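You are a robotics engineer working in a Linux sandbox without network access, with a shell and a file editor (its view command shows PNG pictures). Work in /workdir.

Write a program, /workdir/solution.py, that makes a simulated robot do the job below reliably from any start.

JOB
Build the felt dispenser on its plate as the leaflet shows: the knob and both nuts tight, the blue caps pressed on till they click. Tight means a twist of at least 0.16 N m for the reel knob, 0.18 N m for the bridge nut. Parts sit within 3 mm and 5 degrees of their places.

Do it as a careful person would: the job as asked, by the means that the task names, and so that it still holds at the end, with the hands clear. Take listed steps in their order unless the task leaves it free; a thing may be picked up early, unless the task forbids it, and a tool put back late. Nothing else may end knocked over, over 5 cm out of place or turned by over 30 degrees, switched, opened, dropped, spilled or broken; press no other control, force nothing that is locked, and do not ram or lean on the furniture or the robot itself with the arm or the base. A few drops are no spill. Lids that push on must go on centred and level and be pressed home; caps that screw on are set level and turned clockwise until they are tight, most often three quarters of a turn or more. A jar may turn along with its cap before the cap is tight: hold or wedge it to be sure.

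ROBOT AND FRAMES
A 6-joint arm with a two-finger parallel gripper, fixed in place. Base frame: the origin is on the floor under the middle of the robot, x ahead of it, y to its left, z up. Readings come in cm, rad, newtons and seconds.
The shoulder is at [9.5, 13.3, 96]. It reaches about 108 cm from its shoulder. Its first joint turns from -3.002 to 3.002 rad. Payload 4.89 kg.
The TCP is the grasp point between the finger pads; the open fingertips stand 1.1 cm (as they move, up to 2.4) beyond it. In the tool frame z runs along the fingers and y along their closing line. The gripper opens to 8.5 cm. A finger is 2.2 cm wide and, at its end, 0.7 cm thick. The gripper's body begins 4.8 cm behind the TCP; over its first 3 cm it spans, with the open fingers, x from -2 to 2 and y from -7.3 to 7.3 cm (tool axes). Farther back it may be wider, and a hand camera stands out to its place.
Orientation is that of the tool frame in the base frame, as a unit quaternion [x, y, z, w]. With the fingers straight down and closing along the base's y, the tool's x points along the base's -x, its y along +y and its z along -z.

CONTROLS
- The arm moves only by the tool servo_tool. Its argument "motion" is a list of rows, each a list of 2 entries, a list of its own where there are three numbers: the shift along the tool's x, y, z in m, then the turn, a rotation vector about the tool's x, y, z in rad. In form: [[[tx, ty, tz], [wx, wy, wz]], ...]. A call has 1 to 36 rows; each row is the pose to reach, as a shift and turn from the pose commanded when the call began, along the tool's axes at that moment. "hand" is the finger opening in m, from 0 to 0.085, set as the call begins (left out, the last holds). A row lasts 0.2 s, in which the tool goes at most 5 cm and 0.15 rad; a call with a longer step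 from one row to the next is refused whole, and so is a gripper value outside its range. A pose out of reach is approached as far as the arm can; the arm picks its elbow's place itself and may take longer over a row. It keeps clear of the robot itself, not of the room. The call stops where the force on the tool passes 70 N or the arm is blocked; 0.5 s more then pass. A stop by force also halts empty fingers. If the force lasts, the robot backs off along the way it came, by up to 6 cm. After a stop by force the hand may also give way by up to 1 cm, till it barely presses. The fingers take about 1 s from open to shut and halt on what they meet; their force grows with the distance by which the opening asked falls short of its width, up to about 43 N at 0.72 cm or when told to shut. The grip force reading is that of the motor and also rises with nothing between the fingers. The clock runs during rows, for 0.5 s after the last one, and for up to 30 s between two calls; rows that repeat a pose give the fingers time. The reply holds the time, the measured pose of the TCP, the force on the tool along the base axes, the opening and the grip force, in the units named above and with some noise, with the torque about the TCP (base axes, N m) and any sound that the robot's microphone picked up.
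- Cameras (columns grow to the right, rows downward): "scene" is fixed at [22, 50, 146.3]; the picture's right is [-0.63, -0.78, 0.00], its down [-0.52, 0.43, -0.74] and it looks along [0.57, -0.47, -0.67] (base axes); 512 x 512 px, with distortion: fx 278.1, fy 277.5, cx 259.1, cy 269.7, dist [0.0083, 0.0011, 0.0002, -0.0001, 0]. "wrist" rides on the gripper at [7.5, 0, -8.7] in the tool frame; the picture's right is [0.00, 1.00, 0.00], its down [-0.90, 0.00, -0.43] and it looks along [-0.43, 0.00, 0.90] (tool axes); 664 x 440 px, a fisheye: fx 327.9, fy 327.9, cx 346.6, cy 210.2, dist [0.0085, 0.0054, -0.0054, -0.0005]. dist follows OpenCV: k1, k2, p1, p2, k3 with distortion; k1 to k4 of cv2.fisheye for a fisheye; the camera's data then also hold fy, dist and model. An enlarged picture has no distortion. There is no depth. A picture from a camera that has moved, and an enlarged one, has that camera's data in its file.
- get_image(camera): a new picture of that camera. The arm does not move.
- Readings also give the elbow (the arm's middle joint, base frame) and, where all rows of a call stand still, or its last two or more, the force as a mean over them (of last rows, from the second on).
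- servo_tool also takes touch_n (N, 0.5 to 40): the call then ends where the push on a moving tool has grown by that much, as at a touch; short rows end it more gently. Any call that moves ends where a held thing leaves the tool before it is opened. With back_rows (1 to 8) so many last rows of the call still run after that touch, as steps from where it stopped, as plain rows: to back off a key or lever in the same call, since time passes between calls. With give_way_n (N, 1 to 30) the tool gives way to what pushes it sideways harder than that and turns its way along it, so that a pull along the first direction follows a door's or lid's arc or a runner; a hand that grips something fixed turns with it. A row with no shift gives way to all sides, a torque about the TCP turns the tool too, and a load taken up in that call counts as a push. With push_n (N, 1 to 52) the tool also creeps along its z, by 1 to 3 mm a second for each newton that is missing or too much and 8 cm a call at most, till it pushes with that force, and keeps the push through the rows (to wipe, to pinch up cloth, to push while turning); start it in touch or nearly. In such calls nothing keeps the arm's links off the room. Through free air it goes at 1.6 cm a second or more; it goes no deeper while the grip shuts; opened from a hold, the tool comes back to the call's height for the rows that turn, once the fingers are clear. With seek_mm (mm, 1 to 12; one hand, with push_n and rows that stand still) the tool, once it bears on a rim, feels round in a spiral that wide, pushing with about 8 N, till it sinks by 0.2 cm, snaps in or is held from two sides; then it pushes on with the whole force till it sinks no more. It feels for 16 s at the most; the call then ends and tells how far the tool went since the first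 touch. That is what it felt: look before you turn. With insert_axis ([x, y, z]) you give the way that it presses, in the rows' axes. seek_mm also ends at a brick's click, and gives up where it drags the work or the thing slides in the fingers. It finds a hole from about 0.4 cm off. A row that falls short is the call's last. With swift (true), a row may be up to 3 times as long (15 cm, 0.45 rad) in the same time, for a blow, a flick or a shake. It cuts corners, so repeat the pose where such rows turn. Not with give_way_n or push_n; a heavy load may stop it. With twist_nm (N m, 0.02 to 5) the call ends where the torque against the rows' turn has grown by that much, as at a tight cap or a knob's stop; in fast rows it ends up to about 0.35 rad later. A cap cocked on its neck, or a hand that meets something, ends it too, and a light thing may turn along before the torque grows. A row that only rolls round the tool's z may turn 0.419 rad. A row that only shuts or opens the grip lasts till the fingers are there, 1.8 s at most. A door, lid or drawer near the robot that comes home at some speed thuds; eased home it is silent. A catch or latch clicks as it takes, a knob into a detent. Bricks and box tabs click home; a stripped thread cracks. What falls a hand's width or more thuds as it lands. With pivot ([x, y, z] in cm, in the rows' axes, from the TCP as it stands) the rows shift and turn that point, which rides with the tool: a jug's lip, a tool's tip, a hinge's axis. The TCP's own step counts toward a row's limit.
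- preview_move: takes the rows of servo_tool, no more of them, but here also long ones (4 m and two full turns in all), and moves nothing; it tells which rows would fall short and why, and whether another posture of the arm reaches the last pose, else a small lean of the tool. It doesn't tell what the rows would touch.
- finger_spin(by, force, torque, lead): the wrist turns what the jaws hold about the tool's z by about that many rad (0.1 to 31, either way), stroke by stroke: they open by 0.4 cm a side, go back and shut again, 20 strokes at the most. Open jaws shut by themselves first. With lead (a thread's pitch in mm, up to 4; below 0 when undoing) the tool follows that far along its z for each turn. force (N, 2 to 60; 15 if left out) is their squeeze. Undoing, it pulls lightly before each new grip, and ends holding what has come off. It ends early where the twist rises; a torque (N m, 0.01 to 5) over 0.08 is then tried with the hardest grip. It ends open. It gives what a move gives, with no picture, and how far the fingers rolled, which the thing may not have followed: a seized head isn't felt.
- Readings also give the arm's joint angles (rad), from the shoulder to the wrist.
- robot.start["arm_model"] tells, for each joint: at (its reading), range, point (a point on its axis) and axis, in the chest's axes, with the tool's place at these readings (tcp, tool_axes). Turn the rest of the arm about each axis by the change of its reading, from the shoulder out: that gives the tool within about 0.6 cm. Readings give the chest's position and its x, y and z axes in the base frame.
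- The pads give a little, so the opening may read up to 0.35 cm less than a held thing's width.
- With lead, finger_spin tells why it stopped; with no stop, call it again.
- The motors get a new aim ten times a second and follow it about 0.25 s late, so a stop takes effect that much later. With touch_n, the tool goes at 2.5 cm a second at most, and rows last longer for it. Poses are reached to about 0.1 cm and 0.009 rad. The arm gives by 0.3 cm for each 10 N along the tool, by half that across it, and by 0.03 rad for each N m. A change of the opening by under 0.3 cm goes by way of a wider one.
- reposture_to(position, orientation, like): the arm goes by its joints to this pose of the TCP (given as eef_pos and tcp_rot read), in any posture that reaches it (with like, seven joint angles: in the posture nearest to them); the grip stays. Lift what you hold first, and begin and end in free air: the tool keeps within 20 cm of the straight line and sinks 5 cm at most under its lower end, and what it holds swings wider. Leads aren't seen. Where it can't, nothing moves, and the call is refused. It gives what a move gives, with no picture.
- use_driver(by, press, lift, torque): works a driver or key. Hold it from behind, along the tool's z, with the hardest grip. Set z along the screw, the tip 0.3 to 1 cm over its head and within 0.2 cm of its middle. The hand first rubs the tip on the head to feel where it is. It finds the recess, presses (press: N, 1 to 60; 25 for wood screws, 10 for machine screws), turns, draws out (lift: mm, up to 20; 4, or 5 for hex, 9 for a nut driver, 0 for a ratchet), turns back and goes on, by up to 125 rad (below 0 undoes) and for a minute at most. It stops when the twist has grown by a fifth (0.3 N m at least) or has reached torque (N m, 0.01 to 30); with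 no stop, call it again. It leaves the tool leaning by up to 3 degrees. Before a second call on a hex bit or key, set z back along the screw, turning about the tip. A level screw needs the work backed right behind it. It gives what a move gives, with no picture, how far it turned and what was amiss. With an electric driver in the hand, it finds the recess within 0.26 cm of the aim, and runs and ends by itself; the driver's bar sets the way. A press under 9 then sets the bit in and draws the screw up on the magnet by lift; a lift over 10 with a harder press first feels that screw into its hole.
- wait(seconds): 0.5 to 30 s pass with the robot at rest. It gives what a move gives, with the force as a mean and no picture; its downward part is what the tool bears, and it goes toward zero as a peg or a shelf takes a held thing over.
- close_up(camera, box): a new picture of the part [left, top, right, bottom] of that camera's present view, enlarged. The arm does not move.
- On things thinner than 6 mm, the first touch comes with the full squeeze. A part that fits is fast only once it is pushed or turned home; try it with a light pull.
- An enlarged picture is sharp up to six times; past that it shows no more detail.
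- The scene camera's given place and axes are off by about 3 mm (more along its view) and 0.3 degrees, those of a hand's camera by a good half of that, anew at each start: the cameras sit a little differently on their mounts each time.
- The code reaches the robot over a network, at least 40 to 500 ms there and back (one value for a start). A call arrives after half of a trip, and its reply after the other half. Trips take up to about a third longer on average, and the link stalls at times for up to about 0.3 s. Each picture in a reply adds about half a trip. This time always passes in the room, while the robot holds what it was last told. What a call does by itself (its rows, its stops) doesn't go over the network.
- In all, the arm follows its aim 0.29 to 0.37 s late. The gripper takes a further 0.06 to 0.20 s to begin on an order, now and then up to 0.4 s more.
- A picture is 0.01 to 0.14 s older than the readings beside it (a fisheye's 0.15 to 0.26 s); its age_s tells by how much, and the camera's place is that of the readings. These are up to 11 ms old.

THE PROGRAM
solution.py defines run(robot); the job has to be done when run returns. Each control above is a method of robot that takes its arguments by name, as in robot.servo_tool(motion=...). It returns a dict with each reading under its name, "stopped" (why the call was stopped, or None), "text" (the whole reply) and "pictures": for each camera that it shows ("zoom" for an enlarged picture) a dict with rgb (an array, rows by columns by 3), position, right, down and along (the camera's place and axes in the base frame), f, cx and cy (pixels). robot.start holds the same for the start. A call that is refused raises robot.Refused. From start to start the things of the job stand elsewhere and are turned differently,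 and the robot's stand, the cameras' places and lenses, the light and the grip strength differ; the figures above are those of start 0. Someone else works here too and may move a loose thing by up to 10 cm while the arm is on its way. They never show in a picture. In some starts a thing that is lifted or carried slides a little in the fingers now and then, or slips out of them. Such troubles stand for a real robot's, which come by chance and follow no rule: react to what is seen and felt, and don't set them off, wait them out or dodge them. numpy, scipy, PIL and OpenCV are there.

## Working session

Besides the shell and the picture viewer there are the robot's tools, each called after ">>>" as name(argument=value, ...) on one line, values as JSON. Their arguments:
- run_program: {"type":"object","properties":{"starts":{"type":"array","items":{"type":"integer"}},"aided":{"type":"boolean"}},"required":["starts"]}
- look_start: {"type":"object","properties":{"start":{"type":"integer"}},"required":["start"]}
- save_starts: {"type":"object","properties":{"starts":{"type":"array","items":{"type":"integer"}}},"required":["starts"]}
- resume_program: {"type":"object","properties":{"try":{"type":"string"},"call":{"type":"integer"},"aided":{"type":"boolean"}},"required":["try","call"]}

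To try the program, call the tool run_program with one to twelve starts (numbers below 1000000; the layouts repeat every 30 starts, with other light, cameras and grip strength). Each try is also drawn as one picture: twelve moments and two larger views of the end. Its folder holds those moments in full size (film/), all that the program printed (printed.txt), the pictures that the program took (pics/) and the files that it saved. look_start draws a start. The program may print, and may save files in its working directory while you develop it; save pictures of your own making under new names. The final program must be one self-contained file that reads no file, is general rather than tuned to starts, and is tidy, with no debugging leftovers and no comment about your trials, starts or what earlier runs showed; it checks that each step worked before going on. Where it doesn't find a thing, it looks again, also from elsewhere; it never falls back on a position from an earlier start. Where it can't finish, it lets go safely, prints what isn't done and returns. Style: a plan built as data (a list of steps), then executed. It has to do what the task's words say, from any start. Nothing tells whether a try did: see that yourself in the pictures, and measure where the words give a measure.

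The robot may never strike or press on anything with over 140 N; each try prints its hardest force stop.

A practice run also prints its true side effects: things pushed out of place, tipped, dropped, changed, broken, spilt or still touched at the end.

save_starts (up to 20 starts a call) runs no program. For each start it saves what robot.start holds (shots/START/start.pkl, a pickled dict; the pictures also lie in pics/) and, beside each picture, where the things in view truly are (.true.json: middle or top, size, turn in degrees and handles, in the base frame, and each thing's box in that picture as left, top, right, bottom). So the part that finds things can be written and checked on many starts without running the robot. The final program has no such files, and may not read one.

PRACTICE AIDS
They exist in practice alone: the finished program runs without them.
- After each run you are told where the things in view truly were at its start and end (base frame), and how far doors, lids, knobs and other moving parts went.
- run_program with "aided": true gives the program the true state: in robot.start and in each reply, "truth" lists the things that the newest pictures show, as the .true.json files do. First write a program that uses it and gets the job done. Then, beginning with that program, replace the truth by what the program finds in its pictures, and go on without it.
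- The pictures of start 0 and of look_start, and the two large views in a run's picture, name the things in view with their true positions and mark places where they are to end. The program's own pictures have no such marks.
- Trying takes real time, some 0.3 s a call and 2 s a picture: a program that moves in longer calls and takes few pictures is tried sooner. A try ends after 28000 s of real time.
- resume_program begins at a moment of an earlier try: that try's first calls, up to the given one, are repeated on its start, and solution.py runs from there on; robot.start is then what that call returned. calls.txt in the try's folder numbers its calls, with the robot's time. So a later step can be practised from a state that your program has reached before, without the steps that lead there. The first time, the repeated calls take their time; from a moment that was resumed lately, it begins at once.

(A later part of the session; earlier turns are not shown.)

```bash
cd /workdir && wc -l src/*.py dev/*.py && cat src/00_head.py src/10_vision.py
```

```text
    15 src/00_head.py
   175 src/10_vision.py
   122 src/20_plate.py
   307 src/30_parts.py
   102 src/35_fallen.py
   106 src/40_hand.py
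   175 src/50_arm.py
   296 src/60_cell.py
   116 src/70_plan.py
   173 src/80_handler.py
   213 src/90_builder.py
    46 dev/ba.py
    42 dev/base.py
    18 dev/c1.py
    21 dev/c2.py
    10 dev/c3.py
    22 dev/col.py
    48 dev/dbg.py
    33 dev/det.py
    34 dev/e1.py
    39 dev/e2.py
    45 dev/e3.py
    10 dev/f1.py
    18 dev/f2.py
    18 dev/f3.py
    19 dev/f4.py
    21 dev/fl.py
    12 dev/g1.py
    15 dev/g2.py
     6 dev/h1.py
     7 dev/h2.py
    14 dev/k1.py
    34 dev/k2.py
    26 dev/k3.py
    12 dev/k4.py
    18 dev/k5.py
    42 dev/lib.py
    13 dev/mont.py
    36 dev/pg.py
    18 dev/r3.py
    27 dev/rep.py
     4 dev/show.py
    32 dev/t1.py
    27 dev/tri.py
  2587 total
"""Builds the felt dispenser on its plate, in the order of the leaflet.

Lengths are in cm and angles in rad, in the robot's base frame unless said otherwise.
"""
import itertools
import re
from collections import namedtuple

import cv2
import numpy as np
from scipy import ndimage
from scipy.spatial import cKDTree
from scipy.spatial.transform import Rotation


# --------------------------------------------------------------------------
# Pictures and edge fitting
# --------------------------------------------------------------------------

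def unit(v):
    return v / np.maximum(np.linalg.norm(v, axis=-1, keepdims=True), 1e-12)


def up(height):
    return np.array([0, 0, height], float)


def wrap(angle, period=2 * np.pi):
    return (angle + period / 2) % period - period / 2


def rot_z(angle):
    return Rotation.from_euler("z", angle).as_matrix()


def rot_of(vector):
    return Rotation.from_rotvec(vector).as_matrix()


class Pose:
    """A rigid placement: position p (cm) and rotation matrix R."""

    def __init__(self, p, R=None):
        self.p = np.array(p, float)
        self.R = np.eye(3) if R is None else np.array(R, float)

    def __call__(self, points):
        return np.asarray(points, float) @ self.R.T + self.p

    def __mul__(self, other):
        return Pose(self(other.p), self.R @ other.R)

    def inv(self):
        return Pose(-self.R.T @ self.p, self.R.T)

    def nudged(self, step):
        """Shifted by step[:3] and turned by step[3:], both in its own axes."""
        return self * Pose(step[:3], rot_of(step[3:]))

    def shifted(self, by):
        return Pose(self.p + by, self.R)

    @property
    def yaw(self):
        return float(np.arctan2(self.R[1, 0], self.R[0, 0]))

    @property
    def tilt(self):
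        return float(np.arccos(np.clip(self.R[2, 2], -1, 1)))


class View:
    """A picture with its camera; `mount` corrects the camera's given place, `opening` is the hand's."""

    def __init__(self, picture, mount=None, opening=8.5):
        self.picture, self.opening = picture, opening
        self.rgb = np.asarray(picture["rgb"])
        axes = np.array([picture["right"], picture["down"], picture["along"]], float).T
        self.given = Pose(picture["position"], Rotation.from_matrix(axes).as_matrix())
        self.camera = self.given if mount is None else self.given * mount
        self.f = float(picture["f"])
        self.log = np.log(cv2.GaussianBlur(self.rgb.astype(np.float32), (0, 0), 0.8) + 10)

    def project(self, points, camera=None):
        camera = camera or self.camera
        x, y, z = np.moveaxis((np.asarray(points, float) - camera.p) @ camera.R, -1, 0)
        k = self.picture.get("dist")
        if self.picture.get("model") == "fisheye":
            r = np.hypot(x, y) + 1e-9
            t = np.arctan2(r, z)
            gain = t * (1 + k[0] * t**2 + k[1] * t**4 + k[2] * t**6 + k[3] * t**8) / r
        else:
            gain = 1 / np.maximum(z, 1e-3)
            if k is not None:
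                r2 = np.minimum((x * x + y * y) * gain**2, 9.0)
                gain = gain * (1 + k[0] * r2 + k[1] * r2**2)
        return np.stack([x * gain * self.f + self.picture["cx"],
                         y * gain * self.picture.get("fy", self.f) + self.picture["cy"]], -1)

    def inside(self, uv, margin=1.0):
        size = np.array(self.rgb.shape[1::-1]) - 1
        return np.all((uv >= margin) & (uv <= size - margin), -1)

    def px_per_cm(self, point):
        return self.f / max((np.asarray(point) - self.camera.p) @ self.camera.R[:, 2], 1.0)


def sample(image, uv):
    """Bilinear values of an image at pixel places of any shape."""
    flat = np.clip(uv.reshape(-1, 2), -5, 5000).astype(np.float32)
    count = len(flat)
    grid = np.zeros((-(-max(count, 1) // 1024) * 1024, 2), np.float32)
    grid[:count] = flat
    out = cv2.remap(image, grid.reshape(-1, 1024, 2), None, cv2.INTER_LINEAR,
                    borderMode=cv2.BORDER_REPLICATE)
    return out.reshape((-1,) + image.shape[2:])[:count].reshape(uv.shape[:-1] + image.shape[2:])


def rim(eye, r, z, half=0, at=(0, 0), count=36):
    """Points and tangents of a level circle: all, its near (1) or its far (-1) half."""
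    facing = np.arctan2(eye[1] - at[1], eye[0] - at[0])
    if half:
        t = facing + (half < 0) * np.pi + np.linspace(-1.3, 1.3, count // 2)
    else:
        t = facing + np.arange(count) * 2 * np.pi / count
    c, s = np.cos(t), np.sin(t)
    return np.c_[at[0] + r * c, at[1] + r * s, z + 0 * t, -s, c, 0 * t]


def flanks(eye, r, z0, z1, at=(0, 0), count=8):
    """Points and tangents of the two outlines of an upright cylinder."""
    away = np.hypot(eye[0] - at[0], eye[1] - at[1])
    if away < 2 * r + 0.12 * max(eye[2] - z1, 0):
        return np.zeros((0, 6))
    facing = np.arctan2(eye[1] - at[1], eye[0] - at[0])
    side = np.repeat([1.0, -1.0], count)
    t = facing + side * np.arccos(r / away)
    z = np.tile(np.linspace(z0, z1, count), 2)
    return np.c_[at[0] + r * np.cos(t), at[1] + r * np.sin(t), z, 0 * t, 0 * t, side]


def line(a, b, count):
    a, b = np.array(a, float), np.array(b, float)
    t = (np.arange(count)[:, None] + 0.5) / count
    return np.c_[a + t * (b - a), np.tile(unit(b - a), (count, 1))]


def find_edges(view, points, tangents, reach):
    """Across each model edge: its pixel, its normal, and the picture's edges along that."""
    uv = view.project(points)
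    along = unit(view.project(points + 0.01 * tangents) - uv)
    normal = np.c_[along[:, 1], -along[:, 0]]
    steps = np.arange(-int(reach) - 2, int(reach) + 3.0)
    grid = (uv[:, None, None] + steps[None, :, None, None] * normal[:, None, None]
            + np.array([-2.0, 0.0, 2.0])[None, None, :, None] * along[:, None, None])
    colour = sample(view.log, grid).mean(2)
    slope = (colour[:, 2:] - colour[:, :-2]) / 2
    grey = slope.mean(-1, keepdims=True)
    strength = np.sqrt(grey[..., 0]**2 + 3 * ((slope - grey)**2).sum(-1))
    left, mid, right = strength[:, :-2], strength[:, 1:-1], strength[:, 2:]
    peak = (mid > left) & (mid >= right) & view.inside(grid[:, 2:-2, 1], 3)
    place = steps[2:-2] + 0.5 * (left - right) / np.minimum(left - 2 * mid + right, -1e-6)
    weight = peak * np.clip((mid - 0.008) / 0.05, 0, 1) * np.sqrt(mid / (mid.max(1, keepdims=True) + 1e-6))
    return uv, normal, np.where(peak, place, 0), weight


def settle(jacobian, place, weight, scale, prior, start, spreads):
    """The step that lays model edges on picture edges, with ever stricter matching."""
    step = np.zeros(jacobian.shape[1])
    for spread in spreads:
        sigma = np.maximum(spread * scale, 0.9)
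        for _ in range(3):
            near = weight * np.exp(-0.5 * ((place - (jacobian @ step)[:, None]) / sigma[:, None])**2)
            total = near.sum(1)
            aim = (near * place).sum(1) / (total + 1e-9)
            w = total / (total + 0.1) / sigma**2
            normal = jacobian.T @ (jacobian * w[:, None]) + np.diag(prior**-2.0)
            step = np.linalg.solve(normal, jacobian.T @ (w * aim) - start / prior**2)
    return step, np.minimum(near.max(1) * 2, 1)


def pixel_jacobian(view, points, normal, pose, of_camera=False):
    """How far edge points move across their edges for each nudge of the object or camera."""
    base = view.project(pose(points))
    columns = []
    for nudge in np.eye(6) * 1e-4:
        moved = (view.project(pose(points), view.camera.nudged(nudge)) if of_camera
                 else view.project(pose.nudged(nudge)(points)))
        columns.append(((moved - base) * normal).sum(1) / 1e-4)
    return np.array(columns).T
```

```bash
cd /workdir && cat src/30_parts.py src/35_fallen.py
```

```text
# --------------------------------------------------------------------------
# The parts. Their frames: origin under the bore, z along it.
# --------------------------------------------------------------------------

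def drum(radius, low, high, at=(0, 0)):
    t = np.arange(24) * np.pi / 12
    ring = np.c_[at[0] + radius * np.cos(t), at[1] + radius * np.sin(t)]
    return np.vstack([np.c_[ring, np.full(24, z)] for z in (low, high)])


def block(x, y, z):
    return np.array([(a, b, c) for a in x for b in y for c in z], float)


def solid_edges(solid, eye):
    """The rims and outlines of a drum, or the long edges of a block."""
    low, high = solid.min(0), solid.max(0)
    if len(solid) == 8:
        return np.vstack([line((low[0] + 1, y, z), (high[0], y, z), 10) for _, y, z in solid[:4]])
    edges = [flanks(eye, high[0], low[2] + 0.12, high[2] - 0.12, count=int(4 * (high[2] - low[2])))]
    return np.vstack(edges + [rim(eye, high[0] - 0.02, z, count=int(12 + 10 * high[0])) for z in (low[2], high[2])])


def is_inside(solid, points):
    low, high = solid.min(0) + 0.025, solid.max(0) - 0.025
    within = np.all((points > low) & (points < high), -1)
    return within if len(solid) == 8 else within & (np.hypot(points[..., 0], points[..., 1]) < high[0])


def star(eye):
    t = np.linspace(0, 2 * np.pi, 48, endpoint=False)
    r, slope = 1.6 + 0.14 * np.cos(6 * t), -0.84 * np.sin(6 * t)
    c, s = np.cos(t), np.sin(t)
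    near = c * eye[0] + s * eye[1] > 0
    return np.c_[r * c, r * s, np.where(near, 1.65, 2.65), slope * c - r * s, slope * s + r * c, 0 * t]


def rail(eye, x, half_width, height, count):
    """The long edges of a bar along x: both on top, and the lower one that faces the eye."""
    edges = [line((x[0], y, height), (x[1], y, height), count) for y in (-half_width, half_width)]
    if abs(eye[1]) > half_width + 0.15 * eye[2]:
        y = np.sign(eye[1]) * half_width
        edges.append(line((x[0], y, 0), (x[1], y, 0), count))
    return np.vstack(edges)


def pawl_arm(eye):
    return np.vstack([rail(eye, (1.4, 4.2), 0.4, 0.8, 14), line((4.7, 0.4, 0.8), (5.07, -0.18, 0.8), 3)])


def bar_outline(eye):
    return np.vstack([rail(eye, (-7.4, 7.4), 1.2, 1.2, 24)]
                     + [line((x, -1.0, 1.2), (x, 1.0, 1.2), 5) for x in (-7.6, 7.6)]
                     + [rim(eye, 0.47, 1.2, 0, (x, 0), 16) for x in (-6.2, -1.65, 1.65, 6.2)])


class Kind(namedtuple("Kind", "name colour solids rims sides outline period width tips bore",
                      defaults=((), None, 0.0, 0.0, 0.0, 0.43))):
    """A sort of part.

    solids: its convex pieces; rims (radius, z, half), sides (radius, z, z) and outline: its
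    edges; period: the turn after which it looks the same (0 if round); width: what the fingers
    close on; tips: how high over its foot the fingertips stop; bore: the radius of the hole there.
    """

    @property
    def height(self):
        return max(solid[:, 2].max() for solid in self.solids)

    @property
    def radius(self):
        return max(np.hypot(solid[:, 0], solid[:, 1]).max() for solid in self.solids)

    @property
    def reversible(self):
        """Whether either end may be up."""
        return self.name.endswith(("roller", "spacer", "felt reel", "bar"))

    def edges(self, eye):
        """Points and tangents of the edges that show from a place in the part's frame."""
        if eye[2] - self.height > 0.35 * np.hypot(eye[0], eye[1]):
            return np.vstack([rim(eye, *r) for r in self.rims] + [flanks(eye, *s) for s in self.sides]
                             + ([self.outline(eye)] if self.outline else []))
        edges = np.vstack([solid_edges(solid, eye) for solid in self.solids]
                          + [rim(eye, self.bore, 0, count=20)] * int(eye[2] < -0.3 * np.hypot(eye[0], eye[1])))
        rays = edges[:, None, :3] + unit(eye - edges[:, :3])[:, None] * np.geomspace(0.1, 4, 10)[:, None]
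        return edges[~np.any([is_inside(solid, rays).any(1) for solid in self.solids], 0)]


RATCHET = Kind("ratchet wheel", "grey", [drum(2.8, 0, 0.8), drum(1.3, 0.8, 2.0)],
               [(1.3, 2.0), (0.63, 2.0), (1.3, 0.82, 1)], [(1.3, 1.0, 1.8)], width=2.6, tips=1.1, bore=0.63)
PAWL = Kind("pawl", "yellow", [drum(0.9, 0, 2.8), block((0, 4.9), (-0.4, 0.4), (0, 0.8))],
            [(0.43, 2.8), (0.9, 2.68), (0.9, 0.06, 1)], [(0.9, 1.0, 2.5)], pawl_arm,
            period=2 * np.pi, width=1.8, tips=1.1)
FLANGE = Kind("reel flange", "red", [drum(4.4, 0, 0.3), drum(1.2, 0.3, 2.6)],
              [(0.63, 2.6), (1.2, 2.46), (4.4, 0.3, -1), (4.38, 0.25, 1), (1.2, 0.38, 1)],
              [(1.2, 0.6, 2.2)], width=2.4, tips=0.9, bore=0.63)
FELT = Kind("felt reel", "white", [drum(2.9, 0, 2.2)],
            [(1.26, 2.2), (2.9, 2.13), (2.9, 0.05, 1)], [(2.9, 0.3, 1.9)], width=5.8, tips=0.5, bore=1.26)
KNOB = Kind("reel knob", "grey", [drum(1.62, 1.5, 2.9), drum(0.95, 0, 1.5)],
            [(0.6, 2.9)], outline=star, period=np.pi / 3, width=3.3, tips=1.3, bore=0.5)
PINCH = Kind("pinch roller", "black", [drum(1.5, 0, 3.0)],
             [(0.43, 3.0), (1.5, 2.89, -1), (1.5, 0.06, 1)], [(1.5, 0.3, 2.7)], width=3.0, tips=1.0)
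KNURLED = Kind("knurled roller", "brass", [drum(1.48, 0, 3.0)],
               [(0.43, 3.0), (1.4, 3.0), (1.46, 0.03, 1)], [(1.48, 0.3, 2.7)], width=3.0, tips=1.0)
SPACER = Kind("spacer", "steel", [drum(0.9, 0, 5.0)],
              [(0.43, 5.0), (0.9, 4.88), (0.9, 0.12, 1)], [(0.9, 0.5, 4.6)], width=1.8, tips=2.8)
BAR = Kind("bridge bar", "orange", [block((-7.6, 7.6), (-1.2, 1.2), (0, 1.2))],
           [], outline=bar_outline, period=np.pi, width=2.4, tips=0.3)
NUT = Kind("bridge nut", "steel", [drum(1.28, 0.7, 2.0), drum(0.9, 0, 0.7)],
           [(0.43, 2.0), (1.2, 2.0), (1.27, 0.79, 1)], [(1.28, 0.9, 1.7)], width=2.6, tips=0.6)
GUIDE = Kind("guide roller", "white", [drum(1.55, 0, 3.0)],
             [(0.53, 3.0), (1.59, 2.94), (1.6, 0.06, 1)], [(1.4, 0.6, 1.6)],
             width=3.0, tips=1.0, bore=0.53)
CAP = Kind("axle cap", "blue", [drum(0.9, 0.03, 1.5), drum(0.74, 1.5, 1.7)],
           [(0.7, 1.7), (0.9, 1.5, 1), (0.9, 0.11, 1)], [(0.9, 0.2, 1.3)], width=1.8, tips=0.45, bore=0.52)
KINDS = (RATCHET, PAWL, FLANGE, FELT, KNOB, PINCH, KNURLED, SPACER, BAR, NUT, GUIDE, CAP)

# Ranges of lightness, greenness and warmth, as logarithms against the bench's colour.
COLOURS = {
    "bench": ((-1.1, 0.45), (-0.065, 0.09), (-0.15, 0.17)),
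    "black": ((-9, 0.1), (-0.3, -0.075), (-0.15, 0.3)),
    "grey": ((-9, 0.6), (-0.3, -0.075), (-0.15, 0.3)),
    "steel": ((-0.9, 9), (-0.3, -0.06), (-0.1, 0.25)),
    "white": ((0.1, 9), (-0.3, -0.06), (-0.1, 0.3)),
    "brass": ((-1.2, 9), (-0.15, 0.25), (0.22, 0.75)),
    "yellow": ((-0.5, 9), (0.02, 0.5), (0.3, 1.4)),
    "orange": ((-1.0, 9), (-0.33, -0.05), (0.65, 9)),
    "red": ((-1.2, 9), (-9, -0.3), (0.35, 9)),
    "blue": ((-1.2, 9), (-0.5, 0.0), (-9, -0.25)),
}


def colour_match(log, colour):
    """From 0 to 1: how well colours, taken against the bench's, fit a named one."""
    features = (log.mean(-1), greenness(log), log[..., 0] - log[..., 2])
    match = np.ones(log.shape[:-1], np.float32)
    for value, (low, high), soft in zip(features, COLOURS[colour], (0.3, 0.04, 0.08)):
        match *= np.clip(np.minimum(value - low, high - value) / soft + 0.5, 0, 1)
    return match


def paint(view, solids, corner=(0, 0), shape=None):
    """The mask of convex solids in a picture, or in a window of it."""
    mask = np.zeros(shape or view.rgb.shape[:2], np.uint8)
    for solid in solids:
        uv = np.clip(view.project(solid) - corner, -3000, 3000)
        cv2.fillConvexPoly(mask, cv2.convexHull(np.round(uv * 8).astype(np.int32)), 1, shift=3)
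    return mask


def grown(mask, pixels):
    return (cv2.distanceTransform(1 - mask, cv2.DIST_L2, 3) <= pixels).astype(np.uint8)


def covered(view, solids, pixels):
    """The mask of these solids and of the fingers in a picture of the hand camera."""
    return grown(paint(view, hand_solids(view.given * CAMERA_ON_TOOL.inv(), view.opening + 0.1) + list(solids)), pixels)


def hit_level(view, uv, height):
    """Where the ray through a pixel of an undistorted picture meets a level plane."""
    ray = view.camera.R @ [(uv[0] - view.picture["cx"]) / view.f, (uv[1] - view.picture["cy"]) / view.f, 1]
    return view.camera.p + ray * (height - view.camera.p[2]) / ray[2]


class Sighting(namedtuple("Sighting", "kind pose score")):
    """A part as it was seen, and how sure that is."""

    @property
    def standing(self):
        return self.pose.tilt < 0.1

    @property
    def lying(self):
        return self.pose.tilt > 1.0

    @property
    def middle(self):
        return self.pose(up(self.kind.height / 2))

    @property
    def solids(self):
        return [self.pose(solid) for solid in self.kind.solids]


class Colours:
    """An enlarged picture sorted by colour; `hidden` solids count neither way."""

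    def __init__(self, view, bench, hidden):
        self.view = view
        self.log = cv2.GaussianBlur(view.log, (0, 0), 0.8) - bench
        self.known = (1 - covered(view, hidden, 2)).astype(np.float32)
        self.maps = {}

    def __getitem__(self, colour):
        if colour not in self.maps:
            self.maps[colour] = colour_match(self.log, colour) * self.known
        return self.maps[colour]

    def slide(self, kind, pose, reach):
        """Slides a part's outline over the picture: the best score and the pose that has it."""
        view = self.view
        solids = [pose(solid) for solid in kind.solids]
        uv = view.project(np.vstack(solids))
        middle = np.vstack(solids).mean(0)
        scale = view.px_per_cm(middle)
        shift, border = int(reach * scale) + 1, int(0.45 * scale) + 2
        corner = np.floor(uv.min(0)).astype(int) - border
        size = np.ceil(uv.max(0)).astype(int) + border - corner
        if size.max() > 900:
            return Sighting(kind, pose, 0.0)
        shape = (size[1], size[0])
        whole = paint(view, solids, corner, shape)
        body = whole
        if kind.colour == "steel":  # its sides mirror the bench
            body = paint(view, [pose(drum(kind.radius - 0.04, kind.height - 0.15, kind.height))], corner, shape)
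        ring = (grown(whole, border - 1) - grown(whole, 0.05 * scale)).astype(np.float32)
        bores = [pose(drum(r, z, z)) for r, z, *_ in kind.rims[:1]]
        body = (body * (1 - paint(view, bores, corner, shape))).astype(np.float32)

        def mean_over(image, stencil):
            window = cv2.warpAffine(image, np.c_[np.eye(2), shift - corner], tuple(size + 2 * shift))
            return cv2.matchTemplate(window, stencil, cv2.TM_CCORR) / max(stencil.sum(), 1)

        inside = mean_over(self[kind.colour], body) / np.maximum(mean_over(self.known, body), 0.8)
        seen = np.maximum(mean_over(self.known, ring), 0.5)
        clear = 1 - mean_over(self[kind.colour], ring) / seen
        bench = mean_over(self["bench"], ring) / seen
        score = inside**2 * clear * np.clip(bench / 0.6, 0, 1)
        row, column = np.unravel_index(score.argmax(), score.shape)
        moved = hit_level(view, view.project(middle) + (column - shift, row - shift), middle[2]) - middle
        return Sighting(kind, pose.shifted(moved), float(score.max()))

    def seeds(self, kind, level):
        """Places and directions of patches that have a part's colour and about its size."""
        view, match = self.view, self[kind.colour]
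        scale = view.px_per_cm(hit_level(view, np.array(match.shape[::-1]) / 2, level))
        size = min(kind.radius, 1.0 if kind.period > 2 else 9) * scale
        if kind.period > 2:
            labels, _ = ndimage.label(ndimage.binary_opening(match > 0.5))
            for label in np.flatnonzero(np.bincount(labels.ravel())[1:] > 2 * size**2) + 1:
                pixels = np.argwhere(labels == label)[::7, ::-1]
                points = np.array([hit_level(view, uv, level + 1) for uv in pixels[:: len(pixels) // 200 + 1]])
                axis = np.linalg.eigh(np.cov(points[:, :2].T))[1][:, 1]
                yield points.mean(0), np.arctan2(axis[1], axis[0])
            return
        shrink = max(size / 4, 1)
        small = cv2.resize(match, None, fx=1 / shrink, fy=1 / shrink, interpolation=cv2.INTER_AREA)
        blob = (cv2.GaussianBlur(small, (0, 0), 0.7 * size / shrink)
                - cv2.GaussianBlur(small, (0, 0), 1.6 * size / shrink))
        peaks = np.argwhere((blob == ndimage.maximum_filter(blob, 7)) & (blob > 0.17))
        for peak in sorted(peaks, key=lambda p: -blob[tuple(p)])[:14]:
            top = kind.height if kind.colour == "steel" else kind.height / 2
            yield hit_level(view, (peak[::-1] + 0.5) * shrink, level + top), 0.0

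    def find(self, kind, level):
        """Sightings of upright parts of one kind that stand on a level."""
        for point, yaw in self.seeds(kind, level):
            turns = [yaw] if kind.period < 2 else yaw + np.arange(0, kind.period, np.pi)
            tries = []
            for turn in turns:
                pose = Pose([point[0], point[1], level], rot_z(turn))
                tries.append(self.slide(kind, pose.nudged([-1.2 * (kind is PAWL), 0, 0, 0, 0, 0]), 1.2))
            best = max(tries, key=lambda s: s.score)
            if best.score < 0.15:
                continue
            for step in (0.2, 0.1, 0.05, 0.025) if kind.period > 2 else ():
                best = max([best] + [self.slide(kind, best.pose.nudged([0, 0, 0, 0, 0, turn]), 0.5)
                                     for turn in (-step, step)], key=lambda s: s.score)
            yield self.slide(kind, best.pose, 0.3)


def fit_part(views, kind, pose, freedom, spreads=(0.15, 0.07, 0.035, 0.02), hidden=()):
    """Lays a part's edges on pictures; gives its pose and the share of edges met."""
    first, prior, share = pose, np.maximum(freedom, 1e-6), 0.0
    masks = [covered(view, hidden, 3) for view in views]
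    scale = max(view.px_per_cm(pose.p) for view in views)
    for spread in spreads:
        parts = []
        for view, mask in zip(views, masks):
            edges = kind.edges(pose.inv()(view.camera.p))
            uv = view.project(pose(edges[:, :3]))
            shown = view.inside(uv, 3) & (sample(mask, uv) == 0)
            if shown.mean() < 0.35:
                continue
            edges = edges[shown]
            _, normal, place, weight = find_edges(view, pose(edges[:, :3]), edges[:, 3:] @ pose.R.T,
                                                  max(4, 2.5 * spread * scale))
            parts.append((pixel_jacobian(view, edges[:, :3], normal, pose), place, weight,
                          np.full(len(edges), scale)))
        if not parts:
            return pose, 0.0
        gone = first.inv() * pose
        start = np.r_[gone.p, Rotation.from_matrix(gone.R).as_rotvec()]
        step, met = settle(*map(np.concatenate, zip(*parts)), prior, start, [spread, spread / 2])
        pose, share = pose.nudged(step), float(met.mean())
    return pose, share


def plate_solids(plate):
    w, d = PLATE_HALF
    solids = [block((-w - 0.15, w + 0.15), (-d - 0.15, d + 0.15), (-1.0, 0))]
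    solids += [block((x - 1.6, x + 1.6), (y - 2.0, y + 2.0), (-PLATE_ABOVE_BENCH, -0.9))
               for x in (-12.5, 12.5) for y in (-9.0, 9.0)]
    solids += [drum(post.radius + 0.1, 0, post.height + 0.1, post.at) for post in POSTS.values()]
    return [plate(solid) for solid in solids]
# --------------------------------------------------------------------------
# Parts that have fallen, and may lie any way, on the bench or on the plate
# --------------------------------------------------------------------------

def rest_turns(kind, leaning):
    """Rotations in which a part may come to rest on a level; with `leaning`, also against an edge."""
    def around(tilt, count, span=2 * np.pi, roll=0.0):
        return [rot_z(yaw) @ rot_of([0, tilt, 0]) @ rot_z(roll) for yaw in np.arange(count) * span / count]

    if kind is BAR:
        return around(0, 32, np.pi) + around(0.3, 64) * leaning
    if kind is PAWL:
        return around(0, 32) + around(np.pi / 2, 32, roll=1.47) + around(np.pi / 2, 32, roll=-1.47)
    turns = around(0, 1) + (around(0.35, 8) + around(0.65, 12)) * leaning
    if kind.reversible:
        return turns + around(np.pi / 2, 10, np.pi)
    if kind.radius < 2:
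        turns += around(np.pi / 2, 20) + around(1.15, 16) * leaning + around(np.pi, 1)
    return turns


def resting(kind, turn, point):
    """A part so turned, with its middle over a point and its lowest edge at that point's height."""
    part = Sighting(kind, Pose([0, 0, 0], turn), 0.0)
    return part.pose.shifted(point - [*part.middle[:2], np.vstack(part.solids)[:, 2].min()])


class Outlines:
    """An enlarged picture's edges, sorted by direction; `hidden` solids count as half seen."""
    BINS, PAD = 8, 300

    def __init__(self, view, kind, hidden):
        self.view, self.kind = view, kind
        slopes = [cv2.Sobel(view.log, -1, dx, 1 - dx, scale=1 / 8) for dx in (1, 0)]
        x, y = [np.dstack([s.mean(-1), np.sqrt(3) * (s - s.mean(-1, keepdims=True))]) for s in slopes]
        xx, yy, xy = (x * x).sum(-1), (y * y).sum(-1), (x * y).sum(-1)
        strength = np.clip((np.sqrt(xx + yy) - 0.01) / 0.035, 0, 1)
        direction = np.arctan2(2 * xy, xx - yy)
        maps = np.array([cv2.dilate(strength * np.maximum(np.cos(direction - angle), 0)**4, np.ones((3, 3)))
                         for angle in np.arange(self.BINS) * 2 * np.pi / self.BINS], np.float32)
        maps -= 0.5 * np.roll(maps, self.BINS // 2, 0)
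        bench = bench_colour(view)
        colour = np.ones(strength.shape) if bench is None else colour_match(view.log - bench, kind.colour)
        maps = np.where(covered(view, hidden, 2), 0.2, [*maps, colour]).astype(np.float32)
        self.maps = np.pad(maps, ((0, 0), (self.PAD,) * 2, (self.PAD,) * 2))
        self.inner = np.vstack([0.5 * (solid[::4 if len(solid) > 8 else 1] + solid.mean(0)) for solid in kind.solids])

    def scores(self, pose, shift):
        """How well the part fits when its picture is moved by up to `shift` pixels, in steps of two."""
        view = self.view
        edges = self.kind.edges(pose.inv()(view.camera.p))[::2]
        uv = view.project(pose(edges[:, :3]))
        du, dv = (view.project(pose(edges[:, :3] + 0.01 * edges[:, 3:])) - uv).T
        bins = np.round(np.arctan2(du, -dv) / np.pi * self.BINS).astype(int) % self.BINS
        side = 2 * shift + 1

        def mean_over(layers, pixels):
            corners = np.clip(np.round(pixels).astype(int) + self.PAD - shift, 0, np.array(self.maps.shape[:0:-1]) - side)
            return np.mean([self.maps[k, v:v + side:2, u:u + side:2] for k, (u, v) in zip(layers, corners)], 0)

        colour = mean_over(itertools.repeat(self.BINS), view.project(pose(self.inner)))
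        return mean_over(bins, uv) * np.clip(colour / (0.5 if self.kind.colour == "steel" else 0.8), 0.15, 1)

    def guesses(self, point, reach, leaning):
        """For each way to rest, the best place within reach of a point; the best first."""
        view, found = self.view, []
        shift = min(int(reach * view.px_per_cm(point)), self.PAD // 2)
        u, v = np.clip(view.project(point).astype(int) + self.PAD - shift, 0, None)
        if self.maps[-1, v:v + 2 * shift, u:u + 2 * shift].max(initial=0) < 0.5:
            return found
        for turn in rest_turns(self.kind, leaning):
            part = Sighting(self.kind, resting(self.kind, turn, point), 0.0)
            scores = self.scores(part.pose, shift)
            place = 2 * np.array(np.unravel_index(scores.argmax(), scores.shape)[::-1]) - shift
            moved = hit_level(view, view.project(part.middle) + place, part.middle[2]) - part.middle
            found.append(Sighting(self.kind, part.pose.shifted(moved), float(scores.max())))
        return sorted(found, key=lambda s: -s.score)


def fit_fallen(views, kind, points, hidden):
    """A part near one of these points, found in any position from two pictures; the best fit."""
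    outlines = [Outlines(view, kind, hidden) for view in views]
    best = Sighting(kind, Pose(points[0]), 0.0)
    for first, second in itertools.permutations(outlines):
        guesses = sorted((guess for point in points for guess in first.guesses(point, 3.0, True)), key=lambda s: -s.score)
        for guess in guesses[:10]:
            ray = unit(first.view.camera.p - guess.middle)
            poses = [guess.pose.shifted(nearer * ray) for nearer in np.arange(-0.5, 8, 0.25)]
            pose = max(poses, key=lambda pose: second.scores(pose, 2).max())
            pose, share = fit_part(views, kind, pose, [0.4, 0.4, 0.4, 0.2, 0.2, 0.2 * (kind.period > 0)],
                                   (0.25, 0.15, 0.08, 0.05), hidden)
            score = np.sqrt(share * max(min(o.scores(pose, 2).max() for o in outlines), 0))
            if score > best.score:
                best = Sighting(kind, pose, score)
    if kind.reversible and best.pose.tilt > np.pi / 2:
        best = best._replace(pose=best.pose.nudged([0, 0, kind.height, np.pi, 0, 0]))
    for point in points:
        turn = rot_z(best.pose.yaw) if best.pose.tilt < 0.15 else best.pose.R
        settled = best._replace(pose=resting(kind, turn, np.r_[best.middle[:2], point[2]]))
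        if abs(settled.middle[2] - best.middle[2]) < 0.45:
            return settled
    return best
```

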